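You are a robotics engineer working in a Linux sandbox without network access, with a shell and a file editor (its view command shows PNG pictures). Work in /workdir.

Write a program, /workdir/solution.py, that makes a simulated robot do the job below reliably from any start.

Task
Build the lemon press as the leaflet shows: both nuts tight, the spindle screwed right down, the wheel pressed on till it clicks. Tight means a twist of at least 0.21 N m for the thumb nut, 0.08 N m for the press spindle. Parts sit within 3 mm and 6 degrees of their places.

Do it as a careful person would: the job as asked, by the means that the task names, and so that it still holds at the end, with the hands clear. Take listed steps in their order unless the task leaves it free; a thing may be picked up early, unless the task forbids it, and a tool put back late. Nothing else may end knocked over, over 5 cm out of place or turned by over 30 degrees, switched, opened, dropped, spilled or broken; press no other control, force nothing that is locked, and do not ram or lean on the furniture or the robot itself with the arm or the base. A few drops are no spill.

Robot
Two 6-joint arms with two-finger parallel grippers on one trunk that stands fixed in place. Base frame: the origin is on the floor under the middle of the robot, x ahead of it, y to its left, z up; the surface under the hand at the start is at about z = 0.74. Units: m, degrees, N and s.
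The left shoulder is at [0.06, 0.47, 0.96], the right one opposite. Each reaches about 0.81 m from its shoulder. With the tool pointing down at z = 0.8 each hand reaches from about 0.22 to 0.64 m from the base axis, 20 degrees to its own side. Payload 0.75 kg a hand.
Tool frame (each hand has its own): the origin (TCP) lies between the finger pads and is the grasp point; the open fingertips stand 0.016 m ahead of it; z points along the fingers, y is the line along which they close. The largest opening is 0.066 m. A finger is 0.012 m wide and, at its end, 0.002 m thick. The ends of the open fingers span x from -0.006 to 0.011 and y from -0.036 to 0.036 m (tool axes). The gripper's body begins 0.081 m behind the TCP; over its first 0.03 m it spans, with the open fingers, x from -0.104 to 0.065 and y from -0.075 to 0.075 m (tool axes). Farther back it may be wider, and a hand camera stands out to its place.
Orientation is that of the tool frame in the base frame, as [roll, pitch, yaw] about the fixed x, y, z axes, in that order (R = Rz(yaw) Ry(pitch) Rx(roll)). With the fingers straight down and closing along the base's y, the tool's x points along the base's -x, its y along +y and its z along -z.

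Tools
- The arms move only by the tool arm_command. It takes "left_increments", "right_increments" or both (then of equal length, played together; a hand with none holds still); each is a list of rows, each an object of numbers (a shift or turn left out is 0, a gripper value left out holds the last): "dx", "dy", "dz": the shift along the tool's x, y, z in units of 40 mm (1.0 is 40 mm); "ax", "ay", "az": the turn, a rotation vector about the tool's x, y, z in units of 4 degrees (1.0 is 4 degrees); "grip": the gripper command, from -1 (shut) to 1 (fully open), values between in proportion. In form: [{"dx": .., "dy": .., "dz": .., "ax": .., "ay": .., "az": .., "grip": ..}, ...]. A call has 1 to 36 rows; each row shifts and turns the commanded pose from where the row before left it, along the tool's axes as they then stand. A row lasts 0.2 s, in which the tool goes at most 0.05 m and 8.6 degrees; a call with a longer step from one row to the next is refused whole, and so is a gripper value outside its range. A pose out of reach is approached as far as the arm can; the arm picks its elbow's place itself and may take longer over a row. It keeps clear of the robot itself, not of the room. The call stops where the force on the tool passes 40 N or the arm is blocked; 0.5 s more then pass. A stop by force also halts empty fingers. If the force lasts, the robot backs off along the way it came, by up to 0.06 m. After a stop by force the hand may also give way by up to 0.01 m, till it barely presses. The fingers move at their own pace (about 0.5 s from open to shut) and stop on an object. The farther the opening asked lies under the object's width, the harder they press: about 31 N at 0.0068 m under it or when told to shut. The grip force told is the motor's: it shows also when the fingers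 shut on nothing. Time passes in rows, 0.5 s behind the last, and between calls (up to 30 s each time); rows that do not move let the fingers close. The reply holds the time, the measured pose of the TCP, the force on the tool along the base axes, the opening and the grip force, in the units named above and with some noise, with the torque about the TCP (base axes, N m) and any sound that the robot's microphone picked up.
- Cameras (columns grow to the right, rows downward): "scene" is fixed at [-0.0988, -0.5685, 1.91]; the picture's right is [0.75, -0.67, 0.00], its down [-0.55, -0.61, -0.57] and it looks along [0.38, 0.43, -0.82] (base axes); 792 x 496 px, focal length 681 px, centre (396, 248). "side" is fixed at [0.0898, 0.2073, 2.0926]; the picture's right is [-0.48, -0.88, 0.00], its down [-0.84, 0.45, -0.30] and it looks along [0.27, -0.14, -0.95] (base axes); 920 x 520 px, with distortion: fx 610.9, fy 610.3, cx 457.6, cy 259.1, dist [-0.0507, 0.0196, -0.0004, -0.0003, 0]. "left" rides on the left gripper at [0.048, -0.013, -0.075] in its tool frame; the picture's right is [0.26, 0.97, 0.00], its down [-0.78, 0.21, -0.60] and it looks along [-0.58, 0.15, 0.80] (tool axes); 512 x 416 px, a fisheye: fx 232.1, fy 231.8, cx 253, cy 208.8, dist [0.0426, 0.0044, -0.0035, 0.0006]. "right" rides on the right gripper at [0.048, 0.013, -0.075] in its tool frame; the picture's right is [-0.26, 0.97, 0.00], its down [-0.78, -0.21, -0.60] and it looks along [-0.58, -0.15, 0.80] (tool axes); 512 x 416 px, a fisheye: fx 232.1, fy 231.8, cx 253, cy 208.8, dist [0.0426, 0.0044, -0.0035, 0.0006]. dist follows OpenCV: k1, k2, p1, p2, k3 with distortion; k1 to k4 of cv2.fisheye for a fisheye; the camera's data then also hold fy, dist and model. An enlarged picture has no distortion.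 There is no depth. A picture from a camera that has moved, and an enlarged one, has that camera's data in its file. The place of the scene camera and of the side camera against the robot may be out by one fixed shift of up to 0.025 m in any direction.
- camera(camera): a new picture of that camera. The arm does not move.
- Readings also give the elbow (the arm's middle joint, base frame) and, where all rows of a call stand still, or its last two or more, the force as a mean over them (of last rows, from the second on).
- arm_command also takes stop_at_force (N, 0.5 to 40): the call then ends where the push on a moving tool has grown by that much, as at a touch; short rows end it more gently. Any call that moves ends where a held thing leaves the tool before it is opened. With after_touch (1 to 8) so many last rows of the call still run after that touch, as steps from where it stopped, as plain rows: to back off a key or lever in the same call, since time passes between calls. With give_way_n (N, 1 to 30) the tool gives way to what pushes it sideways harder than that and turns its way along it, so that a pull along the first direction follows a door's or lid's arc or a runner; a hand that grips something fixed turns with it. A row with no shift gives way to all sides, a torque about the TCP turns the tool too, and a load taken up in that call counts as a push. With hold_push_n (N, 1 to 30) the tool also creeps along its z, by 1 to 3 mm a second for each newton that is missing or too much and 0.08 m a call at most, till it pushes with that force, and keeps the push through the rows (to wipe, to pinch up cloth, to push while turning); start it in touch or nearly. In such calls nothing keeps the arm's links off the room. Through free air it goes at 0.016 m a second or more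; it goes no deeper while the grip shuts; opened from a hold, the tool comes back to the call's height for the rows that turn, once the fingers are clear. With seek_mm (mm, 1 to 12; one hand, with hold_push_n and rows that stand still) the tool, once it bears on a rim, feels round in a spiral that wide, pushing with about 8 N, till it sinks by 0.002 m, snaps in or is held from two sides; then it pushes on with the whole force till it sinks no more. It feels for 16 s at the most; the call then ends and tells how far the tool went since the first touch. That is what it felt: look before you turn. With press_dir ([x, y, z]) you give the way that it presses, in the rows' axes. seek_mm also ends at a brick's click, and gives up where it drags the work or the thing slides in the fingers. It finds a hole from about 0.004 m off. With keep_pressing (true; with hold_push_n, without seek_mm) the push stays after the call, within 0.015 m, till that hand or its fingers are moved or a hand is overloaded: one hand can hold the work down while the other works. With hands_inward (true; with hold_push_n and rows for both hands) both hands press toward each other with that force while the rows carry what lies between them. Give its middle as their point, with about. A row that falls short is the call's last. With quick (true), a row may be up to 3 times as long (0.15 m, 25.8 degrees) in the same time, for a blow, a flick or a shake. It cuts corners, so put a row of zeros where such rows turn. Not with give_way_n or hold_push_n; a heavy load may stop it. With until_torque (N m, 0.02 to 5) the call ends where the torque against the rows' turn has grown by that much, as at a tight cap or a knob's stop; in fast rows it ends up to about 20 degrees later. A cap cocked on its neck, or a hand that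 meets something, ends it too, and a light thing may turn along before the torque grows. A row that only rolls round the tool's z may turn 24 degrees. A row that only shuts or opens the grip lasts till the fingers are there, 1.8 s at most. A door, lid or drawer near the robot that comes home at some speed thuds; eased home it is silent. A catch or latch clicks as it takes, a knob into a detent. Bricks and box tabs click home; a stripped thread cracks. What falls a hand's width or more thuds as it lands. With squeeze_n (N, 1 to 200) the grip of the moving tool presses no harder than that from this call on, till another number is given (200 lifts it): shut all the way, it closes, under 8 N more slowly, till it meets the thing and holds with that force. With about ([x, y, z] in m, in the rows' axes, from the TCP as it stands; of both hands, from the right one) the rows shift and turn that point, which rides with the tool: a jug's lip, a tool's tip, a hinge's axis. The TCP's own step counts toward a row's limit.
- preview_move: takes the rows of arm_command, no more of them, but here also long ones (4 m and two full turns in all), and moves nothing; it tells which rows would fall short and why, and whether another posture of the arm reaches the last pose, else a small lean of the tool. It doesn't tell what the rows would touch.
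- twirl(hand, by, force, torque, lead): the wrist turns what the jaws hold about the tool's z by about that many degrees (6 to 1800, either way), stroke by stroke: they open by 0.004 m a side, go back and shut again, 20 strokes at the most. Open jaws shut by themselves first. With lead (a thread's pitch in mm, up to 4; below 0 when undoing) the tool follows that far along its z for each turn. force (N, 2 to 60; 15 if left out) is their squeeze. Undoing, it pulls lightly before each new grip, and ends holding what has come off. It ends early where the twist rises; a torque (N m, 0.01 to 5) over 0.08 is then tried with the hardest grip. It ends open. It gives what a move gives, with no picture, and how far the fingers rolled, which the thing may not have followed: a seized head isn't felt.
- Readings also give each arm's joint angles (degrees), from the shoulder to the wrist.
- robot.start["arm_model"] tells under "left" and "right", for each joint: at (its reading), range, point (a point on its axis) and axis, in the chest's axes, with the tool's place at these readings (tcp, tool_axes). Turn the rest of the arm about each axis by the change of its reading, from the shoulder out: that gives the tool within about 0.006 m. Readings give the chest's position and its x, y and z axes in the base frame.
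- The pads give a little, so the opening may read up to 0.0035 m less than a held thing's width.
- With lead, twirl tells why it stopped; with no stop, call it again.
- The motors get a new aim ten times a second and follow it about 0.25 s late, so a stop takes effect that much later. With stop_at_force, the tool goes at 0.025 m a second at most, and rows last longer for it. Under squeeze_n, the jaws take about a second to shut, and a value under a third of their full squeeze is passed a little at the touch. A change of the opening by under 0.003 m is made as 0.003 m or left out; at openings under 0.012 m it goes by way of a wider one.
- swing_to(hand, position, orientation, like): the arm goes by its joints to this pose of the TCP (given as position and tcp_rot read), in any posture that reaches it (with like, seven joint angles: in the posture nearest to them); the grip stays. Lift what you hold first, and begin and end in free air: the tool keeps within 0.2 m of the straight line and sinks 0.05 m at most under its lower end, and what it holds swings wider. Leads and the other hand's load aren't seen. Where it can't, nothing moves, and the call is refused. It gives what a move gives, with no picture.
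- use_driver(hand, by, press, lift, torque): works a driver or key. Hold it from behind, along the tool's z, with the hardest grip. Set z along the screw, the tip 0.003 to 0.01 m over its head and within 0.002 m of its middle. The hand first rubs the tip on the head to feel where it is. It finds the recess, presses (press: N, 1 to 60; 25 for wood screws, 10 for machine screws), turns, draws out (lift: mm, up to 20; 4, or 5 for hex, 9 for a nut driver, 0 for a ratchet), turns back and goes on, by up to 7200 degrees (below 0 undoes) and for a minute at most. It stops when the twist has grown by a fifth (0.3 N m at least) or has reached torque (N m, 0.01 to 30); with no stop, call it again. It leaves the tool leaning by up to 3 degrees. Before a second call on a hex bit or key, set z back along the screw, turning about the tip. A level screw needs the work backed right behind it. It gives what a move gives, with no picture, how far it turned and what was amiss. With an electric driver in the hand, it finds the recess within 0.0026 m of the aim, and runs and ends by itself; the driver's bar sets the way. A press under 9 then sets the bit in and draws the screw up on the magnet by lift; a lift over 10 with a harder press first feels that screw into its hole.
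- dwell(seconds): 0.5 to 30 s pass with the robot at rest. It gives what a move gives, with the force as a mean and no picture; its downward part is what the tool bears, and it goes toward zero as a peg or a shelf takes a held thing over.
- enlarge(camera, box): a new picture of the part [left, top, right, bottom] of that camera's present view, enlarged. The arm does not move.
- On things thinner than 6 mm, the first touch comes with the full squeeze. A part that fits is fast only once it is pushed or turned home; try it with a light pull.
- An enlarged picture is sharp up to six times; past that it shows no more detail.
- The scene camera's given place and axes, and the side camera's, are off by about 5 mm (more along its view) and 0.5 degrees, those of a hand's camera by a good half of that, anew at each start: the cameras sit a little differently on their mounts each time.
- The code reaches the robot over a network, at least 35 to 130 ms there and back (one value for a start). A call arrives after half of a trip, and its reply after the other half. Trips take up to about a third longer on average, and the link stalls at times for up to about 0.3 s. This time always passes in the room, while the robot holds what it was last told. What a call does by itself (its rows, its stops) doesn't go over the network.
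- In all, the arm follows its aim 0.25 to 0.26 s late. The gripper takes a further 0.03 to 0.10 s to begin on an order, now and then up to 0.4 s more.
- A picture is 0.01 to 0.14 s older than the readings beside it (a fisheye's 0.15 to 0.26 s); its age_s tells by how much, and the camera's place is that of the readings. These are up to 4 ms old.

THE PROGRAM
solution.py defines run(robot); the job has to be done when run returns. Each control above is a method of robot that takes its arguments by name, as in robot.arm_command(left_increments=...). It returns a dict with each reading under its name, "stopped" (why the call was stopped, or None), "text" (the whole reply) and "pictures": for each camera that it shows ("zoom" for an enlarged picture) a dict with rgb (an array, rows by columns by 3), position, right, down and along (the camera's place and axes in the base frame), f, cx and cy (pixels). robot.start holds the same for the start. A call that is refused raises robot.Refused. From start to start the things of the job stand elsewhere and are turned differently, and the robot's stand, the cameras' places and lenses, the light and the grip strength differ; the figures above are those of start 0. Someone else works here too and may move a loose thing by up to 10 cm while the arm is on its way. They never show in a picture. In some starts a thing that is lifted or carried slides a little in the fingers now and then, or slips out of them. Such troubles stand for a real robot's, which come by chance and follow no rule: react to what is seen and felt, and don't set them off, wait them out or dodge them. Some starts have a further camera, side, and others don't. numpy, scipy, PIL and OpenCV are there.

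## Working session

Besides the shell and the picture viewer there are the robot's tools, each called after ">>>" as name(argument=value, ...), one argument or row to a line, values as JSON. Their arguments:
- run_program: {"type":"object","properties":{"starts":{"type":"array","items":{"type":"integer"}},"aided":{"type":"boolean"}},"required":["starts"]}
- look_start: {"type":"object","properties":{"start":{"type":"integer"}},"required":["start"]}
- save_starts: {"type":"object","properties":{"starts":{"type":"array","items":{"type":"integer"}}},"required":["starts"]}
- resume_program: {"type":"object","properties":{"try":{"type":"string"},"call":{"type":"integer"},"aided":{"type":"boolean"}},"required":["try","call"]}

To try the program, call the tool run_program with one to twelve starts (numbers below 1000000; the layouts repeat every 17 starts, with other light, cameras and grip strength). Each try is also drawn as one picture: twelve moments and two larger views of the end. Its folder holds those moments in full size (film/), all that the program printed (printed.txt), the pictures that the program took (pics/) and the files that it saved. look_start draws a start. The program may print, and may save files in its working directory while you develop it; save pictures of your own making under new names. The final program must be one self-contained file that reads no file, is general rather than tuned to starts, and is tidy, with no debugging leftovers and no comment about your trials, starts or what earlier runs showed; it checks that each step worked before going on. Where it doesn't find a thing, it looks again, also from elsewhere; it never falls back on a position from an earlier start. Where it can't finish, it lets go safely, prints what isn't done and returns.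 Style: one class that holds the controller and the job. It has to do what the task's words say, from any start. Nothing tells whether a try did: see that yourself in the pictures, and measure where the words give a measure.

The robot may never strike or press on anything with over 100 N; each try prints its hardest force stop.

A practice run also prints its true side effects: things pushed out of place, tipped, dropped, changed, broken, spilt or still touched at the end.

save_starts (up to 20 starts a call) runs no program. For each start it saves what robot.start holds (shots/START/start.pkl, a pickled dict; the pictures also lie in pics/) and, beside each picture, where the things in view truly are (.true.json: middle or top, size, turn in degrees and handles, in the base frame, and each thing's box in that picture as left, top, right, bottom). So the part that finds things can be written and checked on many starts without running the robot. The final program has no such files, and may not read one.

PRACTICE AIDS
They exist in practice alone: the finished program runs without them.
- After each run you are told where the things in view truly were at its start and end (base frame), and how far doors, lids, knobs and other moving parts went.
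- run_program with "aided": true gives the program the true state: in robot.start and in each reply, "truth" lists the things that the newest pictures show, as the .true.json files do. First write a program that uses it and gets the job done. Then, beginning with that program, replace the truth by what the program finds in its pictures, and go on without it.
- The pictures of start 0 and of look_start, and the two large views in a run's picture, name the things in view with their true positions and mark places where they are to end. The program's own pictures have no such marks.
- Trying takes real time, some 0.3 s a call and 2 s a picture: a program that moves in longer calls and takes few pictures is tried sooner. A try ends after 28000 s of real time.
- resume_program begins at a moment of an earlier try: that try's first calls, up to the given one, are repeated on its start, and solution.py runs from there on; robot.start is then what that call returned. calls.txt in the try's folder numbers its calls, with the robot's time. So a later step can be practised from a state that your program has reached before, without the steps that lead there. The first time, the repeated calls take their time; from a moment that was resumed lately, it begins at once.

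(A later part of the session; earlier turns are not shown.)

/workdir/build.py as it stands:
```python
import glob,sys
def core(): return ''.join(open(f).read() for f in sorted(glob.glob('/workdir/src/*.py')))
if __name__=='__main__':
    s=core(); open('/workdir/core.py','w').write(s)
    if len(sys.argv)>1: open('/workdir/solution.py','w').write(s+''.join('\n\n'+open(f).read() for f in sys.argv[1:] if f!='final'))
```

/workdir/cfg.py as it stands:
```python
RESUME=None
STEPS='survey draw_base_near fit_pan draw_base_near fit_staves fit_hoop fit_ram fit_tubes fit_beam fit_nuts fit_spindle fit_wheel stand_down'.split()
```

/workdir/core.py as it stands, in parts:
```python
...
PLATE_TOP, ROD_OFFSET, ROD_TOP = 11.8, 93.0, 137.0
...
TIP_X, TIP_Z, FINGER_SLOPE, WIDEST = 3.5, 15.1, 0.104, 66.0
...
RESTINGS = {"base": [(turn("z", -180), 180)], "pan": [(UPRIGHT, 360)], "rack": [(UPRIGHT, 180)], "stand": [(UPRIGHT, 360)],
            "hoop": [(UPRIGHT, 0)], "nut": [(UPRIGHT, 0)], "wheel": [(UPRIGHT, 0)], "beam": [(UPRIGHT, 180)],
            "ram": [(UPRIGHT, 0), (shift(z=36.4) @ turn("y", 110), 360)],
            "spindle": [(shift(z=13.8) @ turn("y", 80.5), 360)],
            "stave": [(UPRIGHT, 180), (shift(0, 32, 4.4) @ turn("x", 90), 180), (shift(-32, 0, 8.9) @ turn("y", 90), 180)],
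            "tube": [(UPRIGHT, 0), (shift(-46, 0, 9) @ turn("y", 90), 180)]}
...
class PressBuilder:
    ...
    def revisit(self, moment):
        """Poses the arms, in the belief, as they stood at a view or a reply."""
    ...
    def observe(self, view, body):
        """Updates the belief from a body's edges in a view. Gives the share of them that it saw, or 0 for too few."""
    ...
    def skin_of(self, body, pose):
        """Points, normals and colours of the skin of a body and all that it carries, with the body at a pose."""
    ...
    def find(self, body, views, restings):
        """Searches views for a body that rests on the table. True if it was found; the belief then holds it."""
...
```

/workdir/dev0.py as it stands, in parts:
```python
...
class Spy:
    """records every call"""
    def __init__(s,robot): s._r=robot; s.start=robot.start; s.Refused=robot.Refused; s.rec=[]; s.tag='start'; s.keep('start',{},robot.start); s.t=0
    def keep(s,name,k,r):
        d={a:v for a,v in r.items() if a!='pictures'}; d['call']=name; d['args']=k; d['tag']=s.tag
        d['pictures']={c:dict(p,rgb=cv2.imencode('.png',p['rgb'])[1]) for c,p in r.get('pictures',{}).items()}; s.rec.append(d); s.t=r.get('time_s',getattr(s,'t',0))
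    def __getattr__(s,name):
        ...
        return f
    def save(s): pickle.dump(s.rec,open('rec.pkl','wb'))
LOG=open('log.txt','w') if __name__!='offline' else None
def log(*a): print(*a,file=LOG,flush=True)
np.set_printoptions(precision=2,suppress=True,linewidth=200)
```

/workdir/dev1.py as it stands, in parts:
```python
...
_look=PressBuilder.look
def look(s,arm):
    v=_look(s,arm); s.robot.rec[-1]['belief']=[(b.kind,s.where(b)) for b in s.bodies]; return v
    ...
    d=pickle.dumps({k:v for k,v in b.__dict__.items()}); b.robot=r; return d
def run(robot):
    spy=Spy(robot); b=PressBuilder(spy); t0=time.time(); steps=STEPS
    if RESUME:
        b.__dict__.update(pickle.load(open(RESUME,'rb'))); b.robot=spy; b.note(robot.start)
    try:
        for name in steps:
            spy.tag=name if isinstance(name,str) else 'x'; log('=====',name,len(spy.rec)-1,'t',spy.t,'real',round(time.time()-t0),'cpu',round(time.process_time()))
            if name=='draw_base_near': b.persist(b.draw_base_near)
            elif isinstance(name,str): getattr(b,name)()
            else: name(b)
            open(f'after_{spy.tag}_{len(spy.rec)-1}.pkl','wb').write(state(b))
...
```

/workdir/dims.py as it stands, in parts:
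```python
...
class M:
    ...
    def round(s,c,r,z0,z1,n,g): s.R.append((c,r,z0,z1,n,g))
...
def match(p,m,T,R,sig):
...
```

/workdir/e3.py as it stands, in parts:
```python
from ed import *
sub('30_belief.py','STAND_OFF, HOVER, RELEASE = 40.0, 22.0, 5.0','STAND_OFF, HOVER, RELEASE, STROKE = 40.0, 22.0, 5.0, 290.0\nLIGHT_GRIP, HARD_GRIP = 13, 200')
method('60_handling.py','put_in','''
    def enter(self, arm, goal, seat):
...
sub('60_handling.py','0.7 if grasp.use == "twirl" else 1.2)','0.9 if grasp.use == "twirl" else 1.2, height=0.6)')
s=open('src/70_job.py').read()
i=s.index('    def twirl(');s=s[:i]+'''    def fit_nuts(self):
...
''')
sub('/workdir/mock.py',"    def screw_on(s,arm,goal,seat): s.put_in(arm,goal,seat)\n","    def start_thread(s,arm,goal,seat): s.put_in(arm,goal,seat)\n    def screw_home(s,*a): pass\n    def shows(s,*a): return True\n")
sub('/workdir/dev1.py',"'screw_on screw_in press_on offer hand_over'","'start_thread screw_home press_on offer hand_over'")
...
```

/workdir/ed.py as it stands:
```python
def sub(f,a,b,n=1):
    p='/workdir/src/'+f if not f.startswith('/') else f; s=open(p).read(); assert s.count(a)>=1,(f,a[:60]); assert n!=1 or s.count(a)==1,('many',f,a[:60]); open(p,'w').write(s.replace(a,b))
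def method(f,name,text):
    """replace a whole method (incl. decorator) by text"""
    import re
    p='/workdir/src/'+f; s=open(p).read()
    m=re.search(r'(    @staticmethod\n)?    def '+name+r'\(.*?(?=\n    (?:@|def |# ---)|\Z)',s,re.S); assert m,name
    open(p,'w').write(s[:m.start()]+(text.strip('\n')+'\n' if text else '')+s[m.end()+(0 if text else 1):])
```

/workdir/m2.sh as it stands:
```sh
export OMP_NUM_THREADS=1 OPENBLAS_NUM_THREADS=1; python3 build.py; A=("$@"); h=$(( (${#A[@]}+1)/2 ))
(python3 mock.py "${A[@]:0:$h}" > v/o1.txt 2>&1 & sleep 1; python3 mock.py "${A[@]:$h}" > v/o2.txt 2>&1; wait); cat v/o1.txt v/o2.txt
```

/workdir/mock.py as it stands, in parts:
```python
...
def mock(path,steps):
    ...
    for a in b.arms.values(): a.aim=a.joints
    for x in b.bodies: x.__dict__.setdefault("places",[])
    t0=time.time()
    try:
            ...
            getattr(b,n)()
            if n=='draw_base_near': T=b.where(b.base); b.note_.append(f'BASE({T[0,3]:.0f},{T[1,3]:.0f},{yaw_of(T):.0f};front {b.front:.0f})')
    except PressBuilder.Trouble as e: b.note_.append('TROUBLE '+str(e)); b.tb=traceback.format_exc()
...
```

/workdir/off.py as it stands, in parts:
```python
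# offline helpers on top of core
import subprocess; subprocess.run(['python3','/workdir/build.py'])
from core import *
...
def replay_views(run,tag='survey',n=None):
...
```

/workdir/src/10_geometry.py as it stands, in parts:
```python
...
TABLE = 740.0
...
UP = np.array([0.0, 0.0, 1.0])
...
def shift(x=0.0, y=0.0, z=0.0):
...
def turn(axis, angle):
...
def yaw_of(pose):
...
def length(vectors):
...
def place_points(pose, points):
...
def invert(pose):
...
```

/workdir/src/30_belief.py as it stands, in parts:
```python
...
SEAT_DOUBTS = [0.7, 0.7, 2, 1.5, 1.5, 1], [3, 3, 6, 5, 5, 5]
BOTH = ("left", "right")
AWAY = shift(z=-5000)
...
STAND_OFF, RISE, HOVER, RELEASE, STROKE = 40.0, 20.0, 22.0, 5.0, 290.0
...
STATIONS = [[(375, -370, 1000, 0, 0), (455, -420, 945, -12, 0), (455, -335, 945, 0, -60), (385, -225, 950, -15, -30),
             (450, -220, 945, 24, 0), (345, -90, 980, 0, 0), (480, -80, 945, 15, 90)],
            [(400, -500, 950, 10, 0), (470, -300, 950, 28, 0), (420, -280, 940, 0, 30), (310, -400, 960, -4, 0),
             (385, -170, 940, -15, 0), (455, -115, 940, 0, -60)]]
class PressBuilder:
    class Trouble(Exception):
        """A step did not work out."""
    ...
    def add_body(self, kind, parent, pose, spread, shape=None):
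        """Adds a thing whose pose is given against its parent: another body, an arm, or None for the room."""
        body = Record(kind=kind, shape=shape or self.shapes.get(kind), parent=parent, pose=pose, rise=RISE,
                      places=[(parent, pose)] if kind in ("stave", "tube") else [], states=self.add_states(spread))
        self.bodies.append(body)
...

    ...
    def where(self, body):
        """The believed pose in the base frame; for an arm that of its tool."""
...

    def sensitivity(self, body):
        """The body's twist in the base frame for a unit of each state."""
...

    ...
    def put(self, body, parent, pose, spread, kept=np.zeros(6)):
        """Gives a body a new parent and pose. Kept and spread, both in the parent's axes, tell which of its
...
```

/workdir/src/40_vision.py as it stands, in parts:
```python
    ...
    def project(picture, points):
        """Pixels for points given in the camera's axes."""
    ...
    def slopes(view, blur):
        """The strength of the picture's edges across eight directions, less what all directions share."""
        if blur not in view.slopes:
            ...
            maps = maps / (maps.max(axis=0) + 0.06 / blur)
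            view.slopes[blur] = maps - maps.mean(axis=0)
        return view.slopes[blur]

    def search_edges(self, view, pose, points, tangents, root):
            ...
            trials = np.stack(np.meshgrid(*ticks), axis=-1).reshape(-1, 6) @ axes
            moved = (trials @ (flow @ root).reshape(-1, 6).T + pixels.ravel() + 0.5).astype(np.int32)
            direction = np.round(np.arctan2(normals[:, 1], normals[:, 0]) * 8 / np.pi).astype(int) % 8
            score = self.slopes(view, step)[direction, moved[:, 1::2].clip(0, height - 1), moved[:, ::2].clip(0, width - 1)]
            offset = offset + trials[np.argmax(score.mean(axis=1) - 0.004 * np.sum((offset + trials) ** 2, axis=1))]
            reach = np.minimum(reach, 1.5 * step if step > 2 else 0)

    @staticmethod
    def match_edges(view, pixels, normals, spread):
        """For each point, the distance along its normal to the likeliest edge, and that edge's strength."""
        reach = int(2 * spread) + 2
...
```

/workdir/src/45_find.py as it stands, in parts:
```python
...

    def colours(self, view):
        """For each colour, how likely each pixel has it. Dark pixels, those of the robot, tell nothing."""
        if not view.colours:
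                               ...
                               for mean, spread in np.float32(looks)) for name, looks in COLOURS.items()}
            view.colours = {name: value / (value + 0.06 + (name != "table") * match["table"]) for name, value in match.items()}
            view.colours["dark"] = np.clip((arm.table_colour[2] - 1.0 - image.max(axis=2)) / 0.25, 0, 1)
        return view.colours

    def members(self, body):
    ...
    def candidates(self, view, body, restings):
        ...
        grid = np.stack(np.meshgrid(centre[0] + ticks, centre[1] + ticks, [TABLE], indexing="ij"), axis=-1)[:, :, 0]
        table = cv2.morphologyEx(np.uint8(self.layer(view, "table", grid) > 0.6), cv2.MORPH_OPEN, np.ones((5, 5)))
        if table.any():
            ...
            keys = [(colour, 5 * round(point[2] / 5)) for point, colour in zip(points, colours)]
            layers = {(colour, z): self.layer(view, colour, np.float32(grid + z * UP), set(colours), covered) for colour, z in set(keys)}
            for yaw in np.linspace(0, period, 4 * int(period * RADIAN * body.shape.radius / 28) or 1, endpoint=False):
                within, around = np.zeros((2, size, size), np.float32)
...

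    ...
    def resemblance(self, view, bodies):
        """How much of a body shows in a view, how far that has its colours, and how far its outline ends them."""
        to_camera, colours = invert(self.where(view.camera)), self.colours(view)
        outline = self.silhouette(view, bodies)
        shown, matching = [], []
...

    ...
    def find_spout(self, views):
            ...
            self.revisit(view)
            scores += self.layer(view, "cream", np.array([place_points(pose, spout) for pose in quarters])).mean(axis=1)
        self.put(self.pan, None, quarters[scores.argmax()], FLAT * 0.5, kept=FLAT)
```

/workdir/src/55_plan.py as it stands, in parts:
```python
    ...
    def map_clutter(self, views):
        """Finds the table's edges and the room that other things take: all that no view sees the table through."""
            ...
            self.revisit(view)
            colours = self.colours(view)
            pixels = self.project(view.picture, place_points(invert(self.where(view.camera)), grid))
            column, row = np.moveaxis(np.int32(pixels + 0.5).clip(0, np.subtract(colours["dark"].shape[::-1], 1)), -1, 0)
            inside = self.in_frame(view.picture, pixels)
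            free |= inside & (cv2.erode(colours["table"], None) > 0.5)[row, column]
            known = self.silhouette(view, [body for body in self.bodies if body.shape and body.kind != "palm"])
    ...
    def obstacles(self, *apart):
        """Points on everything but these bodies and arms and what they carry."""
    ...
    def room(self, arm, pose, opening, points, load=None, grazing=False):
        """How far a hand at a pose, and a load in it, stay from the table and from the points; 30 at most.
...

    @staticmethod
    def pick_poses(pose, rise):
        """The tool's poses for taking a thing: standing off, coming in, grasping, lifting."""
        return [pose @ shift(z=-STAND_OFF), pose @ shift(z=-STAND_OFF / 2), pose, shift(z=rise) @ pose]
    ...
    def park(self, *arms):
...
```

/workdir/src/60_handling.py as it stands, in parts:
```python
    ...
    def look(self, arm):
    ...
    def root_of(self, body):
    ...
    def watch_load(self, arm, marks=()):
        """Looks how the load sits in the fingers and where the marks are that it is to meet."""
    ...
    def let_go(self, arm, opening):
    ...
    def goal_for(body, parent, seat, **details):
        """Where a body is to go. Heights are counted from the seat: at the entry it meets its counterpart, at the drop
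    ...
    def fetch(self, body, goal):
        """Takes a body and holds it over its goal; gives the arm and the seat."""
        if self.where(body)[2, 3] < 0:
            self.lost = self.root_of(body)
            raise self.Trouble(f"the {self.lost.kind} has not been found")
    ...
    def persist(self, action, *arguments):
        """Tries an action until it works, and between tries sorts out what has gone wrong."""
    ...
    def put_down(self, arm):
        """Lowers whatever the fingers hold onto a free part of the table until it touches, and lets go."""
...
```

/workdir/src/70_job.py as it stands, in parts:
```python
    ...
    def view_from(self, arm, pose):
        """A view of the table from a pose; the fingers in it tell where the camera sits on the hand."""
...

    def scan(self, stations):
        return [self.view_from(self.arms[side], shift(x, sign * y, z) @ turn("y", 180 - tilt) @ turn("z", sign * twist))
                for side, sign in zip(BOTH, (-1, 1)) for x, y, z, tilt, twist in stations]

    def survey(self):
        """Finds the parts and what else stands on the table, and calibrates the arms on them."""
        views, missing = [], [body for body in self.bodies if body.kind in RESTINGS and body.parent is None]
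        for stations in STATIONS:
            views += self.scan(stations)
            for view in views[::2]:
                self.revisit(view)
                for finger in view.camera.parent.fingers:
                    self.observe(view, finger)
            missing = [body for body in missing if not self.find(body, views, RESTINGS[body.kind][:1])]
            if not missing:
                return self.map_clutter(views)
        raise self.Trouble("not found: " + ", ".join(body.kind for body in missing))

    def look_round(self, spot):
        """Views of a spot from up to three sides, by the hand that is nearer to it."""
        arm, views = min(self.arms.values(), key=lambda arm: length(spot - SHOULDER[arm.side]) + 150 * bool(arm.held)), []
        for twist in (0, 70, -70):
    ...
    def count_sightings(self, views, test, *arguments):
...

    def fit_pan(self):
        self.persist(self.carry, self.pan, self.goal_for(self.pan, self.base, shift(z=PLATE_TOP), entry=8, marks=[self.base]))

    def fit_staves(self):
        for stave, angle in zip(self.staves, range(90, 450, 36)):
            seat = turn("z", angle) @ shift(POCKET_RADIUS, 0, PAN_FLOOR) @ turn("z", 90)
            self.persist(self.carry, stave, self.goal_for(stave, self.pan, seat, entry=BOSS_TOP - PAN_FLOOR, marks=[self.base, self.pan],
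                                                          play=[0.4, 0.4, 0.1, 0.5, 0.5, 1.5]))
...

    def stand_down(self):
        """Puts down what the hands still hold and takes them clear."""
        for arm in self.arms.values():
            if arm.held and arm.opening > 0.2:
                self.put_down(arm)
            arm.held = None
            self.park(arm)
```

View /workdir/start0/pics/000_scene.png

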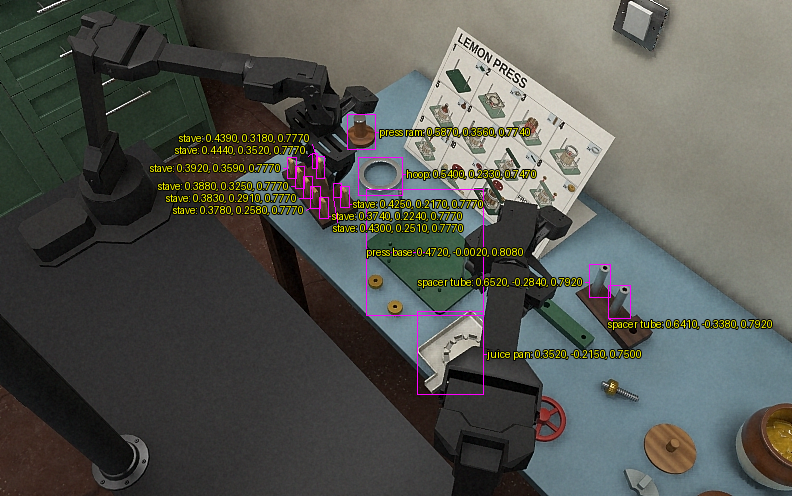

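```bash
cd /workdir && cat > e4.py <<'EOF'
from ed import *
method('70_job.py','scan','''
    def scan(self, stations):
        """Views of the table from those stations at which the hands have room."""
        poses = [(self.arms[side], shift(x, sign * y, z) @ turn("y", 180 - tilt) @ turn("z", sign * twist))
                 for side, sign in zip(BOTH, (-1, 1)) for x, y, z, tilt, twist in stations]
        return [self.view_from(arm, pose) for arm, pose in poses
                if self.room(arm, pose, WIDEST, self.obstacles(*self.arms.values()), arm.held) > 20]
''')
method('70_job.py','survey','''
    def survey(self):
        """Finds the parts and what else stands on the table, and calibrates the arms on them.
        A part that stays hidden is searched for again when its turn comes."""
        views, missing = [], [body for body in self.bodies if body.kind in RESTINGS and body.parent is None]
        for stations in STATIONS:
            if missing:
                views += self.scan(stations)
                for view in views[::2]:
                    self.revisit(view)
                    for finger in view.camera.parent.fingers:
                        self.observe(view, finger)
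                missing = [body for body in missing if not self.find(body, views, RESTINGS[body.kind][:1])]
        if self.base in missing:
            raise self.Trouble("the base cannot be found")
        self.map_clutter(views)
''')
method('70_job.py','search','''
    def search_near(self, body, spot, restings):
        """Looks for a body round a spot: where it is believed to be, in the places made for it, and on the table."""
        views = self.look_round(spot)
        if body.parent is None and self.count_sightings(views, self.sight, body) > 1:
            return True
        for parent, pose in body.places:
            if length(self.where(parent)[:3, 3] - spot) < 200:
                self.put(body, parent, pose, np.zeros(6))
                if not self.count_sightings(views, self.sight, self.root_of(parent)):
                    self.search(self.root_of(parent))
                if self.count_sightings(views, self.confirm, body, *SEAT_DOUBTS) > 1:
                    return True
        self.put(body, None, AWAY, np.zeros(6))
        body.rise = RISE
        return self.find(body, views, restings)

    def search(self, body):
        """Looks for a body near where it last was, then all over the table."""
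        if self.where(body)[2, 3] > 0:
            body.last_seen = self.where(body)
        restings = RESTINGS[body.kind]
        if body.last_seen is not None:
            restings = [(turn("z", yaw_of(body.last_seen @ invert(resting)) - period / 2) @ resting, period) for resting, period in restings]
            if self.search_near(body, body.last_seen[:3, 3] * [1, 1, 0] + (TABLE + 30) * UP, restings):
                return
        if not any(self.find(body, self.scan(stations), restings) for stations in STATIONS):
            raise self.Trouble(f"the {body.kind} cannot be found")
        skin = self.skin_of(body, body.pose)[0]
        own = cKDTree(skin[:, :2]).query(self.clutter[:, :2])[0] < 22
        if self.clutter[own, 2].max(initial=0) < skin[:, 2].max() + 60:
            self.clutter = self.clutter[~own]
''')
sub('30_belief.py','pose=pose, rise=RISE,\n','pose=pose, rise=RISE, last_seen=None,\n')
EOF
python3 e4.py; grep -n "in missing\|\.remove\|in self.bodies" src/*.py | head -30; cat v/o1.txt
```

```text
src/30_belief.py:111:        for body in self.bodies:
src/40_vision.py:46:        for other in self.bodies:
src/45_find.py:25:        return [body] + [member for other in self.bodies if other.parent is body for member in self.members(other)]
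src/45_find.py:70:        covered = self.silhouette(view, [other for other in self.bodies if other.kind in RESTINGS and self.root_of(other) is not body])
src/45_find.py:123:        places = [(body.parent, body.pose) for body in self.bodies]
src/55_plan.py:15:            known = self.silhouette(view, [body for body in self.bodies if body.shape and body.kind != "palm"])
src/55_plan.py:31:                                           for body in self.bodies if body.shape and id(body) not in left_out])
src/70_job.py:19:        views, missing = [], [body for body in self.bodies if body.kind in RESTINGS and body.parent is None]
src/70_job.py:27:                missing = [body for body in missing if not self.find(body, views, RESTINGS[body.kind][:1])]
src/70_job.py:28:        if self.base in missing:
start7 18 68s bas(504,2)3.6/-0.2 rac(406,274)3.5/-0.2 pan(363,-243)1.7/-0.1 sta(707,-236)1.2/-0.2 bea(536,-255)4.5/0.8 whe(393,-444)2.3 hoo(554,233)4.0/-0.2 ram(628,355)3.1/-0.2 spi(619,-447)2.1/1.2 nut(333,30)1.9/1.4 nut(334,-28)1.4/-0.3
start1 8 31s bas(473,126)2.0/-0.2 rac(321,368)1.2/-0.2 pan(339,-126)1.4/1.1 sta(600,-158)1.5/-0.2 bea(507,-204)2.4/0.4 whe(393,-307)1.0 hoo(488,376)2.1/0.0 ram(632,467)1.1/0.0 SPINDLE!0.0/0.0 nut(313,64)1.4/1.2 nut(303,237)1.2/-0.2
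tart14 18 55s bas(465,50)3.2/0.4 rac(333,343)2.7/-0.2 pan(373,-174)2.3/1.9 sta(601,-228)2.3/-0.2 bea(501,-229)3.7/-0.2 whe(335,-325)1.3 hoo(470,296)4.5/0.0 ram(651,397)3.0/-0.2 spi(692,-170)1.2/0.0 nut(302,183)2.7/1.1 nut(291,29)1.1/-0.2
tart16 18 57s bas(461,126)3.6/2.6 rac(327,377)2.6/-0.2 pan(366,-140)2.9/2.3 sta(602,-137)2.7/2.7 bea(518,-144)4.4/4.4 whe(387,-350)2.4 hoo(485,377)5.0/0.0 ram(557,498)2.8/0.0 spi(724,-266)0.9/0.2 nut(320,153)3.9/1.0 nut(287,40)1.0/-0.2
tart10 8 37s bas(465,-26)1.5/-0.2 rac(326,245)1.2/-0.3 pan(358,-283)1.3/1.1 sta(589,-277)1.2/-0.2 bea(506,-315)1.9/0.5 whe(321,-464)0.3 hoo(497,177)1.9/0.0 ram(672,283)1.0/0.0 spi(679,-472)0.4/0.0 nut(323,-68)2.0/1.3 nut(297,-154)1.3/-0.2
start3 8 43s bas(455,63)1.6/-0.2 rac(336,346)1.3/1.3 pan(409,-213)1.6/1.2 sta(658,-223)0.5/0.5 bea(623,-384)2.1/2.1 whe(371,-388)1.1 hoo(491,251)1.8/0.0 ram(479,413)1.6/-0.2 spi(538,-158)1.7/0.0 nut(308,40)1.4/0.7 nut(280,146)0.7/-0.2
```

```bash
cd /workdir && cat > e4.py <<'EOF'
from ed import *
sub('70_job.py','        if self.base in missing:\n','        if self.is_missing(self.base):\n')
sub('70_job.py','        if self.where(body)[2, 3] > 0:\n            body.last_seen','        if not self.is_missing(body):\n            body.last_seen')
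sub('60_handling.py','        if self.where(body)[2, 3] < 0:\n','        if self.is_missing(body):\n')
sub('30_belief.py','''    def sensitivity(self, body):''','''    def is_missing(self, body):
        return self.where(body)[2, 3] < 0

    def sensitivity(self, body):''')
s=open('src/70_job.py').read()
i=s.index('\n\n    def stand_down')
s=s[:i]+'''
    def stand_down(self):
        """Puts down what the hands still hold and takes them clear."""
        for arm in self.arms.values():
            try:
                if arm.held and arm.opening > 0.2:
                    self.put_down(arm)
                elif arm.opening < 12:
                    self.let_go(arm, 30)
                arm.held = None
                self.park(arm)
            except self.Trouble as trouble:
                print(f"The {arm.side} hand is not clear: {trouble}.")

    def build(self):
        """Goes through the leaflet's steps and tells what is not done, should one of them fail."""
        steps = [("finding the parts", self.survey), ("the pan", self.fit_pan), ("the staves", self.fit_staves),
                 ("the hoop", self.fit_hoop), ("the ram", self.fit_ram), ("the tubes", self.fit_tubes), ("the beam", self.fit_beam),
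                 ("the nuts", self.fit_nuts), ("the spindle", self.fit_spindle), ("the wheel", self.fit_wheel)]
        try:
            while steps:
                steps[0][1]()
                del steps[0]
            print("The press is built.")
        except self.Trouble as trouble:
            print(f"Stopped because {trouble}. Not done: {', '.join(name for name, _ in steps)}.")
        self.stand_down()
'''
open('src/70_job.py','w').write(s)
method('70_job.py','fit_pan','''
    def fit_pan(self):
        """The base is drawn near before the pan goes on, and again after it, as the pan may have been in its way."""
        self.persist(self.draw_base_near)
        self.persist(self.carry, self.pan, self.goal_for(self.pan, self.base, shift(z=PLATE_TOP), entry=8, marks=[self.base]))
        self.persist(self.draw_base_near)
''')
open('final.py','w').write('''def run(robot):
    PressBuilder(robot).build()
''')
open('cfg.py','w').write("RESUME=None\nSTEPS='survey fit_pan fit_staves fit_hoop fit_ram fit_tubes fit_beam fit_nuts fit_spindle fit_wheel stand_down'.split()\n")
sub('/workdir/build.py',"for f in sys.argv[1:] if f!='final'","for f in sys.argv[1:]")
sub('/workdir/mock.py',"            if n=='draw_base_near':","            if n=='fit_pan':")
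sub('/workdir/mock.py','x.__dict__.setdefault("places",[])','x.__dict__.setdefault("places",[]); x.__dict__.setdefault("last_seen",None)')
sub('/workdir/mock.py',"    def look(s,arm)","    def watch_load(s,*a): s.looks+=1\n    def look(s,arm)")
EOF
python3 e4.py; grep -ln "lay/" *.py; cat v/o1.txt | tail -n +7; cp v/o1.txt v/survey1.txt
```

```text
t21.py
t23.py
t32.py
t34.py
```

```bash
cd /workdir && cat t21.py | head -30; ls runs/017_start*/after_survey* ; pkill -f t27bg; cat > t39.py <<'EOF'
# lay pickles from recorded survey views
from off import *
import sys
for run in sys.argv[1:]:
    b,views=replay_views(run)
    for view in views[::2]:
        b.revisit(view)
        for f in view.camera.parent.fingers: b.observe(view,f)
    miss=[x.kind for x in [x for x in b.bodies if x.kind in RESTINGS and x.parent is None] if not b.find(x,views,RESTINGS[x.kind][:1])]
    b.map_clutter(views); b.robot=None
    pickle.dump(b.__dict__,open(f'lay/{run.split("start")[1]}.pkl','wb')); print(run,miss,flush=True)
EOF
export OMP_NUM_THREADS=1 OPENBLAS_NUM_THREADS=1; python3 build.py; (python3 t39.py 017_start10 017_start12 017_start14 > v/o1.txt 2>&1 & sleep 2; python3 t39.py 017_start15 017_start16 > v/o2.txt 2>&1; wait); cat v/o1.txt v/o2.txt
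```

```text
from off import *
import sys,os
os.makedirs('lay',exist_ok=True); ims=[]
for st in map(int,sys.argv[1:]):
    rec=an.load(f'010_start{st}'); b=fake(rec); D=[d for d in rec[1:] if d['tag']=='survey' and d['pictures']]; V=[]
    for d in D:
        b.note(d['read']); h=d['args']['camera']; V.append(b.make_view(rgbpic(d['pictures'][h]),b.arms[h].camera))
    b.scan=lambda s,it=iter([V,[]]):next(it); t0=time.time()
    try: b.survey()
    except PressBuilder.Trouble as e: print(st,e); b.map_clutter(V)
    del b.scan; b.robot=None; pickle.dump(b.__dict__,open(f'lay/{st}.pkl','wb')); print(st,round(time.time()-t0),b.front,b.left_edge,len(b.clutter))
runs/017_start1/after_survey_20.pkl
runs/017_start10/after_survey_20.pkl
runs/017_start3/after_survey_20.pkl
runs/017_start4/after_survey_20.pkl
runs/017_start6/after_survey_20.pkl
runs/017_start8/after_survey_20.pkl
017_start10 []
017_start12 []
017_start14 []
017_start15 []
017_start16 []
```

```bash
cd /workdir && time bash m2.sh lay/{0,1,2,3,4,5,6,7,8,10,12,14,15,16}.pkl
```

```text
0.pkl t554 looks162 cpu42 nutL0>0t nutR0>0t panR15>15 BASE(368,32,-90;front 278) sssssssssshoopL0>0 ramL0>0 tubeR45>45 tubeR15>15 beamR15>15 nutL0>0 nutR0>0 spindleR1 spindleL45>0 wheelR15>15
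1.pkl t632 looks174 cpu54 nutL0>0t nutR15>15t panR0>0 BASE(338,14,-90;front 246) sssssssssshoopL0>0 ramL0>0 tubeR30>30 tubeR15>15 beamR0>0 nutL0>0 nutR0>0 spindleR32>13t spindleR1 spindleL45>0 wheelR15>15
2.pkl t553 looks162 cpu39 nutL0>0t nutR0>0t panR15>15 BASE(332,56,-90;front 238) sssssssssshoopL0>0 ramL15>15 tubeR45>45 tubeR15>15 beamR15>15 nutL0>0 nutR0>0 spindleR1 spindleL45>0 wheelR15>15
3.pkl t556 looks162 cpu38 nutL0>0t nutR0>0t panR0>0 BASE(326,8,-90;front 230) sssssssssshoopL0>0 ramL0>0 tubeR30>30 tubeR30>30 beamR0>0 nutL0>0 nutR0>0 spindleR15 spindleL45>0 wheelR0>0
4.pkl t605 looks174 cpu38 nutL0>0t nutR0>0t panR0>0t panR15>15 BASE(380,44,-90;front 286) sssssssssshoopL0>0 ramL0>0 tubeR45>45 tubeR30>30 beamR15>15 nutL0>0 nutR0>0 spindleR1 spindleL45>0 wheelR15>15
5.pkl t552 looks162 cpu42 nutL0>0t nutR0>0t panR15>15 BASE(338,26,-90;front 246) sssssssssshoopL0>0 ramL0>0 tubeR30>30 tubeR30>30 beamR15>15 nutL0>0 nutR0>0 spindleR3 spindleL45>0 wheelR15>15
6.pkl t555 looks162 cpu35 nutL0>0t nutR0>0t panR0>0 BASE(350,-16,-90;front 286) staveL15>15 staveL15>15 sssssstaveL15>15 staveL30>30 staveL15>15 hoopL0>0 ramL15>15 tubeR30>30 tubeR15>15 beamR0>0 nutL0>0 nutR0>0 spindleR1 spindleL45>0 wheelR0>0
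7.pkl t559 looks162 cpu41 nutL0>0t nutR0>0t panR0>0 BASE(374,38,-90;front 286) sssssssssshoopL0>0 ramL15>15 tubeR45>45 tubeR30>30 beamR15>15 nutL0>0 nutR0>0 spindleR1 spindleL45>0 wheelR15>15
8.pkl t636 looks174 cpu56 nutL0>0t nutR15>15t panL0>0 BASE(326,8,-90;front 230) sssssssssshoopL0>0 ramL0>0 tubeR30>30 tubeR30>30 beamR0>0 nutL0>0 nutR0>0 spindleR6>16t spindleR1 spindleL45>0 wheelR15>15
10.pkl t588 looks168 cpu35 nutL15>15t nutR0>0t panR0>0 BASE(326,8,-90;front 230) sssssssssshoopL0>0 ramL30>30 tubeR30>30 tubeR0>0 beamR0>0 nutL0>0 nutR0>0 spindleR18>9t spindleR1 spindleL45>0 wheelR15>15
12.pkl t550 looks162 cpu41 nutL0>0t nutR0>0t panR15>15 BASE(332,14,-90;front 238) sssssssssshoopL0>0 ramL0>0 tubeR30>30 tubeR30>30 beamR0>0 nutL0>0 nutR0>0 spindleR1 spindleL45>0 wheelR15>15
14.pkl t578 looks168 cpu33 nutL0>0t nutR0>0t panR15>15 BASE(332,38,-90;front 238) sssssssssshoopL0>0 ramL15>15 tubeR30>30 tubeR15>15 beamR15>15 nutL0>0 nutR0>0 spindleR39>39t spindleR1 spindleL45>0 wheelR15>15
15.pkl t561 looks162 cpu36 nutL0>0t nutR0>0t panR0>0 BASE(326,-4,-90;front 238) sssssssssshoopL0>0 ramL0>0 tubeR30>30 tubeR30>30 beamR0>0 nutL0>0 nutR0>0 spindleR1 spindleL45>0 wheelR0>0
16.pkl t629 looks174 cpu57 nutL0>0t nutR0>0t panR0>0 BASE(332,14,-90;front 238) sssssssssshoopL0>0 ramL0>0 tubeR30>30 tubeR15>15 beamR0>0 nutL0>0 nutR0>0 spindleR31>22t spindleR1 spindleL45>0 wheelR15>15
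real	5m2.150s
user	9m39.366s
sys	0m0.786s
```

```bash
cd /workdir && python3 build.py dev0.py dev1.py cfg.py && python3 -c "import ast;ast.parse(open('solution.py').read())"
```

```text
(no output)
```

>>> run_program(
  starts=[17,18,19,20,22,23,24,26,27,28,30,31],
)

```text
start 17: the simulator could not run this start; take another

start 18: the simulator could not run this start; take another

start 19: the simulator could not run this start; take another

start 20: the simulator could not run this start; take another

start 22: the simulator could not run this start; take another

start 23: the simulator could not run this start; take another

start 24: the program did not end by itself; ended at 51 s after 32 calls; force stops 0; side effects: none; picture: runs/018_start24/film.png
truly, at the start (base frame, m): press base middle [0.5, 0.007, 0.808], turned -97.0 degrees; juice pan middle [0.376, -0.239, 0.75], turned 91.0 degrees; stave middle [0.375, 0.343, 0.777], turned -88.0 degrees; stave middle [0.377, 0.309, 0.777], turned -88.0 degrees; stave middle [0.378, 0.276, 0.777], turned -88.0 degrees; stave middle [0.379, 0.242, 0.777], turned -88.0 degrees; stave middle [0.381, 0.208, 0.777], turned -88.0 degrees; stave middle [0.427, 0.345, 0.777], turned -88.0 degrees; stave middle [0.429, 0.311, 0.777], turned -88.0 degrees; stave middle [0.43, 0.278, 0.777], turned -88.0 degrees; stave middle [0.431, 0.244, 0.777], turned -88.0 degrees; stave middle [0.432, 0.21, 0.777], turned -88.0 degrees; spacer tube middle [0.71, -0.204, 0.792], turned -104.0 degrees; spacer tube middle [0.697, -0.257, 0.792], turned -104.0 degrees; hoop middle [0.551, 0.238, 0.747], turned -83.0 degrees; press ram middle [0.622, 0.36, 0.774], turned -75.0 degrees
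truly, at the end (base frame, m): press base middle [0.5, 0.007, 0.808], turned -97.0 degrees; juice pan middle [0.376, -0.239, 0.75], turned 91.0 degrees; stave middle [0.375, 0.343, 0.777], turned -88.0 degrees; stave middle [0.377, 0.309, 0.777], turned -88.0 degrees; stave middle [0.378, 0.276, 0.777], turned -88.0 degrees; stave middle [0.379, 0.242, 0.777], turned -88.0 degrees; stave middle [0.381, 0.208, 0.777], turned -88.0 degrees; stave middle [0.427, 0.345, 0.777], turned -88.0 degrees; stave middle [0.429, 0.311, 0.777], turned -88.0 degrees; stave middle [0.43, 0.278, 0.777], turned -88.0 degrees; stave middle [0.431, 0.244, 0.777], turned -88.0 degrees; stave middle [0.432, 0.21, 0.777], turned -88.0 degrees; spacer tube middle [0.71, -0.204, 0.792], turned -104.0 degrees; spacer tube middle [0.697, -0.257, 0.792], turned -104.0 degrees; hoop middle [0.551, 0.238, 0.747], turned -83.0 degrees; press ram middle [0.622, 0.36, 0.774], turned -75.0 degrees

start 26: the program did not end by itself; ended at 50 s after 32 calls; force stops 0; side effects: none; picture: runs/018_start26/film.png
truly, at the start (base frame, m): press base middle [0.45, 0.054, 0.808], turned -88.0 degrees; juice pan middle [0.365, -0.183, 0.75], turned -89.0 degrees; stave middle [0.317, 0.382, 0.777], turned -95.0 degrees; stave middle [0.314, 0.349, 0.777], turned -95.0 degrees; stave middle [0.31, 0.315, 0.777], turned -95.0 degrees; stave middle [0.307, 0.281, 0.777], turned -95.0 degrees; stave middle [0.304, 0.247, 0.777], turned -95.0 degrees; stave middle [0.368, 0.378, 0.777], turned -95.0 degrees; stave middle [0.365, 0.344, 0.777], turned -95.0 degrees; stave middle [0.362, 0.31, 0.777], turned -95.0 degrees; stave middle [0.359, 0.276, 0.777], turned -95.0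 degrees; stave middle [0.356, 0.242, 0.777], turned -95.0 degrees; spacer tube middle [0.631, -0.181, 0.792], turned -70.0 degrees; spacer tube middle [0.65, -0.233, 0.792], turned -70.0 degrees; hoop middle [0.502, 0.294, 0.747], turned 75.0 degrees; press ram middle [0.544, 0.431, 0.774], turned -117.0 degrees
truly, at the end (base frame, m): press base middle [0.45, 0.054, 0.808], turned -88.0 degrees; juice pan middle [0.365, -0.183, 0.75], turned -89.0 degrees; stave middle [0.317, 0.382, 0.777], turned -95.0 degrees; stave middle [0.314, 0.349, 0.777], turned -95.0 degrees; stave middle [0.31, 0.315, 0.777], turned -95.0 degrees; stave middle [0.307, 0.281, 0.777], turned -95.0 degrees; stave middle [0.304, 0.247, 0.777], turned -95.0 degrees; stave middle [0.368, 0.378, 0.777], turned -95.0 degrees; stave middle [0.365, 0.344, 0.777], turned -95.0 degrees; stave middle [0.362, 0.31, 0.777], turned -95.0 degrees; stave middle [0.359, 0.276, 0.777], turned -95.0 degrees; stave middle [0.356, 0.242, 0.777], turned -95.0 degrees; spacer tube middle [0.631, -0.181, 0.792], turned -70.0 degrees; spacer tube middle [0.65, -0.233, 0.792], turned -70.0 degrees; hoop middle [0.502, 0.294, 0.747], turned 75.0 degrees; press ram middle [0.544, 0.431, 0.774], turned -117.0 degrees

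start 27: the simulator could not run this start; take another

start 28: the program did not end by itself; ended at 50 s after 32 calls; force stops 0; side effects: none; picture: runs/018_start28/film.png
truly, at the start (base frame, m): press base middle [0.497, 0.09, 0.808], turned -90.0 degrees; juice pan middle [0.428, -0.115, 0.75], turned -89.0 degrees; stave middle [0.412, 0.43, 0.777], turned -89.0 degrees; stave middle [0.412, 0.396, 0.777], turned -89.0 degrees; stave middle [0.413, 0.362, 0.777], turned -89.0 degrees; stave middle [0.413, 0.328, 0.777], turned -89.0 degrees; stave middle [0.414, 0.294, 0.777], turned -89.0 degrees; stave middle [0.464, 0.431, 0.777], turned -89.0 degrees; stave middle [0.464, 0.397, 0.777], turned -89.0 degrees; stave middle [0.465, 0.363, 0.777], turned -89.0 degrees; stave middle [0.465, 0.329, 0.777], turned -89.0 degrees; stave middle [0.466, 0.295, 0.777], turned -89.0 degrees; spacer tube middle [0.625, -0.129, 0.792], turned -91.0 degrees; spacer tube middle [0.623, -0.184, 0.792], turned -91.0 degrees; hoop middle [0.556, 0.317, 0.747], turned -89.0 degrees; press ram middle [0.561, 0.481, 0.774], turned 103.0 degrees
truly, at the end (base frame, m): press base middle [0.497, 0.09, 0.808], turned -90.0 degrees; juice pan middle [0.428, -0.115, 0.75], turned -89.0 degrees; stave middle [0.412, 0.43, 0.777], turned -89.0 degrees; stave middle [0.412, 0.396, 0.777], turned -89.0 degrees; stave middle [0.413, 0.362, 0.777], turned -89.0 degrees; stave middle [0.413, 0.328, 0.777], turned -89.0 degrees; stave middle [0.414, 0.294, 0.777], turned -89.0 degrees; stave middle [0.464, 0.431, 0.777], turned -89.0 degrees; stave middle [0.464, 0.397, 0.777], turned -89.0 degrees; stave middle [0.465, 0.363, 0.777], turned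 -89.0 degrees; stave middle [0.465, 0.329, 0.777], turned -89.0 degrees; stave middle [0.466, 0.295, 0.777], turned -89.0 degrees; spacer tube middle [0.625, -0.129, 0.792], turned -91.0 degrees; spacer tube middle [0.623, -0.184, 0.792], turned -91.0 degrees; hoop middle [0.556, 0.317, 0.747], turned -89.0 degrees; press ram middle [0.561, 0.481, 0.774], turned 103.0 degrees

start 30: the simulator could not run this start; take another

start 31: the simulator could not run this start; take another
```

```bash
cd /workdir; ls runs | tail -15; for s in 24 26 28; do echo == $s; ls runs/018_start$s; cat runs/018_start$s/printed.txt | tail -5; tail -5 runs/018_start$s/log.txt; tail -3 runs/018_start$s/calls.txt | cut -c1-200; done; free -m; df -h /workdir /tmp; du -sh runs; cat /sys/fs/cgroup/memory.max /sys/fs/cgroup/memory.events /sys/fs/cgroup/memory.peak 2>/dev/null; dmesg 2>/dev/null | tail
```

```text
017_start6
017_start7
017_start8
018_start17
018_start18
018_start19
018_start20
018_start22
018_start23
018_start24
018_start26
018_start27
018_start28
018_start30
018_start31
== 24
calls.txt
film
film.png
log.txt
pics
printed.txt
solution.py
 [25] travel R -> None miss [-0.3 -0.  -0.1] n1 
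 [27] travel R -> None miss [-0.1  0.1 -1.1] n1 
 [29] travel R -> None miss [-0.1  0.  -0.7] n1 
 [31] travel R -> None miss [ 0.5  0.8 -2. ] n1 
 [32] find base -> True [500.8   1.4 740.  -97.3   0.    0. ] cpu15.4
30 47.1 s camera
31 51.0 s arm_command
32 51.1 s camera
== 26
calls.txt
film
film.png
log.txt
pics
printed.txt
solution.py
 [25] travel R -> None miss [-0.3 -1.2  0.6] n1 
 [27] travel R -> None miss [ 0.2 -0.4  1. ] n1 
 [29] travel R -> None miss [-1.4 -1.1 -0.9] n1 
 [31] travel R -> None miss [ 0.  -0.6 -1.5] n1 
 [32] find base -> True [453.3  57.8 740.  -87.7   0.    0. ] cpu15.2
30 46.4 s camera
31 50.3 s arm_command
32 50.4 s camera
== 28
calls.txt
film
film.png
log.txt
pics
printed.txt
solution.py
 [25] travel R -> None miss [ 1.6 -0.3  0.9] n1 
 [27] travel R -> None miss [-1.2  0.1 -0.3] n1 
 [29] travel R -> None miss [-1.2  0.8 -0.5] n1 
 [31] travel R -> None miss [ 0.2  2.  -2.2] n1 
 [32] find base -> True [501.   83.9 740.  -89.8   0.    0. ] cpu27.6
30 46.0 s camera
31 49.8 s arm_command
32 49.9 s camera
               total        used        free      shared  buff/cache   available
Mem:            3984         343        3687          13         155        3641
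Swap:              0           0           0
Filesystem      Size  Used Avail Use% Mounted on
/dev/vda        252G  3.9G   78G   5% /
/dev/vda        252G  3.9G   78G   5% /
2.3G	runs
```

```bash
cd /workdir && export OMP_NUM_THREADS=1 OPENBLAS_NUM_THREADS=1
cat > e4.py <<'EOF'
from ed import *
sub('40_vision.py','''        """The strength of the picture's edges across eight directions, less what all directions share."""''','''        """The strength of the picture's edges across eight directions, less what all directions share, in hundredths."""''')
sub('40_vision.py','view.slopes[blur] = maps - maps.mean(axis=0)','view.slopes[blur] = np.rint(100 * (maps - maps.mean(axis=0))).astype(np.int8)')
sub('40_vision.py','''            moved = (trials @ (flow @ root).reshape(-1, 6).T + pixels.ravel() + 0.5).astype(np.int32)
            direction = np.round(np.arctan2(normals[:, 1], normals[:, 0]) * 8 / np.pi).astype(int) % 8
            score = self.slopes(view, step)[direction, moved[:, 1::2].clip(0, height - 1), moved[:, ::2].clip(0, width - 1)]
            offset = offset + trials[np.argmax(score.mean(axis=1) - 0.004 * np.sum((offset + trials) ** 2, axis=1))]
''','''            direction = np.round(np.arctan2(normals[:, 1], normals[:, 0]) * 8 / np.pi).astype(int) % 8
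            scores = []
            for batch in np.array_split(trials, len(trials) // 1000 + 1):
                moved = (batch @ (flow @ root).reshape(-1, 6).T + pixels.ravel() + 0.5).astype(np.int32)
                rows, columns = moved[:, 1::2].clip(0, height - 1), moved[:, ::2].clip(0, width - 1)
                scores.append(self.slopes(view, step)[direction, rows, columns].mean(axis=1))
            offset = offset + trials[np.argmax(np.concatenate(scores) - 0.4 * np.sum((offset + trials) ** 2, axis=1))]
''')
sub('45_find.py','''            view.colours = {name: value / (value + 0.06 + (name != "table") * match["table"]) for name, value in match.items()}
            view.colours["dark"] = np.clip((arm.table_colour[2] - 1.0 - image.max(axis=2)) / 0.25, 0, 1)
        return view.colours
''','''            shares = {name: value / (value + 0.06 + (name != "table") * match["table"]) for name, value in match.items()}
            shares["dark"] = np.clip((arm.table_colour[2] - 1.0 - image.max(axis=2)) / 0.25, 0, 1)
            view.colours = {name: np.uint8(255 * share + 0.5) for name, share in shares.items()}
        return view.colours[colour] / np.float32(255)
''')
sub('45_find.py','''    def colours(self, view):
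        """For each colour, how likely each pixel has it. Dark pixels, those of the robot, tell nothing."""''','''    @staticmethod
    def colour_map(view, colour):
        """How likely each pixel has a colour. Dark pixels, those of the robot, tell nothing."""''')
method('45_find.py','layer','''
    def colour_fit(self, view, colour, palette=(), covered=0):
        """How well a colour fits each pixel that no other thing covers, and what a pixel counts that cannot be seen.
        As a thing hides parts of itself, the other colours of its palette fit nearly as well."""
        dark, unseen = self.colour_map(view, "dark"), 0.55 if colour == "table" else 0.25
        fits = np.max([self.colour_map(view, colour)] + [0.8 * self.colour_map(view, other) for other in palette
                                                         if "table" not in (colour, other)], axis=0)
        return np.maximum(fits * (1 - covered) * (1 - dark), unseen * np.maximum(dark, covered)), unseen

    def layer(self, view, grid, fits, unseen):
        """The fit of a colour at each point of a grid in the room."""
        pixels = self.project(view.picture, place_points(invert(self.where(view.camera)), grid)).astype(np.float32)
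        return cv2.remap(fits, pixels, None, cv2.INTER_LINEAR, borderValue=unseen)
''')
sub('45_find.py','self.layer(view, "table", grid) > 0.6','self.layer(view, grid, *self.colour_fit(view, "table")) > 0.6')
sub('45_find.py','''            layers = {(colour, z): self.layer(view, colour, np.float32(grid + z * UP), set(colours), covered) for colour, z in set(keys)}
''','''            fits = {colour: self.colour_fit(view, colour, set(colours), covered) for colour in set(colours)}
            layers = {(colour, z): self.layer(view, grid + z * UP, *fits[colour]) for colour, z in set(keys)}
''')
sub('45_find.py','''            scores += self.layer(view, "cream", np.array([place_points(pose, spout) for pose in quarters])).mean(axis=1)''',
'''            grid = np.array([place_points(pose, spout) for pose in quarters])
            scores += self.layer(view, grid, *self.colour_fit(view, "cream")).mean(axis=1)''')
sub('45_find.py','''        to_camera, colours = invert(self.where(view.camera)), self.colours(view)
''','''        to_camera = invert(self.where(view.camera))
        colours = {name: self.colour_map(view, name) for name in {"dark", "table"}.union(*(body.shape.colours for body in bodies))}
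''')
sub('55_plan.py','''            colours = self.colours(view)
''','''            table, dark = self.colour_map(view, "table"), self.colour_map(view, "dark")
''')
s=open('src/55_plan.py').read().replace('colours["dark"]','dark').replace('colours["table"]','table'); open('src/55_plan.py','w').write(s)
# recorder: pictures go to a file
sub('/workdir/dev0.py',"s.rec=[];","s.rec=[]; s.f=open('png.bin','w+b');")
sub('/workdir/dev0.py',"rgb=cv2.imencode('.png',p['rgb'])[1])","rgb=s.f.write(cv2.imencode('.png',p['rgb'])[1].tobytes()))")
sub('/workdir/dev0.py',"    def save(s): pickle.dump(s.rec,open('rec.pkl','wb'))","""    def save(s):
        import os,resource; print('peak MB',resource.getrusage(resource.RUSAGE_SELF).ru_maxrss//1024); s.f.seek(0)
        for d in s.rec:
            for p in d['pictures'].values(): p['rgb']=np.frombuffer(s.f.read(p['rgb']),np.uint8)
        pickle.dump(s.rec,open('rec.pkl','wb')); os.remove('png.bin')""")
EOF
python3 e4.py; grep -n "self.colours(\|\.layer(" src/*.py *.py | grep -v "^core\|^solution"; python3 t27.py 017_start7
```

```text
src/45_find.py:72:        table = cv2.morphologyEx(np.uint8(self.layer(view, grid, *self.colour_fit(view, "table")) > 0.6), cv2.MORPH_OPEN, np.ones((5, 5)))
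src/45_find.py:81:            layers = {(colour, z): self.layer(view, grid + z * UP, *fits[colour]) for colour, z in set(keys)}
src/45_find.py:195:            scores += self.layer(view, grid, *self.colour_fit(view, "cream")).mean(axis=1)
e1.py:113:            scores += self.layer(view, "cream", np.array([place_points(pose, spout) for pose in quarters])).mean(axis=1)
e2.py:3:''','''        table = cv2.morphologyEx(np.uint8(self.layer(view, "table", grid) > 0.6), cv2.MORPH_OPEN, np.ones((5, 5)))
e2.py:9:sub('45_find.py','''            layers = {(colour, z): self.layer(view, colour, np.float32(grid + z * UP)) for colour, z in set(keys)}
e2.py:10:''','''            layers = {(colour, z): self.layer(view, colour, np.float32(grid + z * UP)) for colour, z in set(keys)}
e2.py:12:                layers.update({(colour, z): np.maximum(*(self.layer(view, name, grid + z * UP) for name in ("brown", "wood")))
e4.py:42:sub('45_find.py','self.layer(view, "table", grid) > 0.6','self.layer(view, grid, *self.colour_fit(view, "table")) > 0.6')
e4.py:43:sub('45_find.py','''            layers = {(colour, z): self.layer(view, colour, np.float32(grid + z * UP), set(colours), covered) for colour, z in set(keys)}
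e4.py:45:            layers = {(colour, z): self.layer(view, grid + z * UP, *fits[colour]) for colour, z in set(keys)}
e4.py:47:sub('45_find.py','''            scores += self.layer(view, "cream", np.array([place_points(pose, spout) for pose in quarters])).mean(axis=1)''',
e4.py:49:            scores += self.layer(view, grid, *self.colour_fit(view, "cream")).mean(axis=1)''')
e4.py:50:sub('45_find.py','''        to_camera, colours = invert(self.where(view.camera)), self.colours(view)
e4.py:54:sub('55_plan.py','''            colours = self.colours(view)
start7 18 69s bas(504,2)3.6/-0.2 rac(406,274)3.5/-0.2 pan(363,-243)1.7/-0.1 sta(707,-236)1.2/-0.2 bea(536,-255)4.5/0.8 whe(393,-444)2.3 hoo(554,233)4.0/-0.2 ram(628,355)3.1/-0.2 spi(619,-447)2.1/1.2 nut(333,30)1.9/1.4 nut(334,-28)1.4/-0.3
peak MB 277
```

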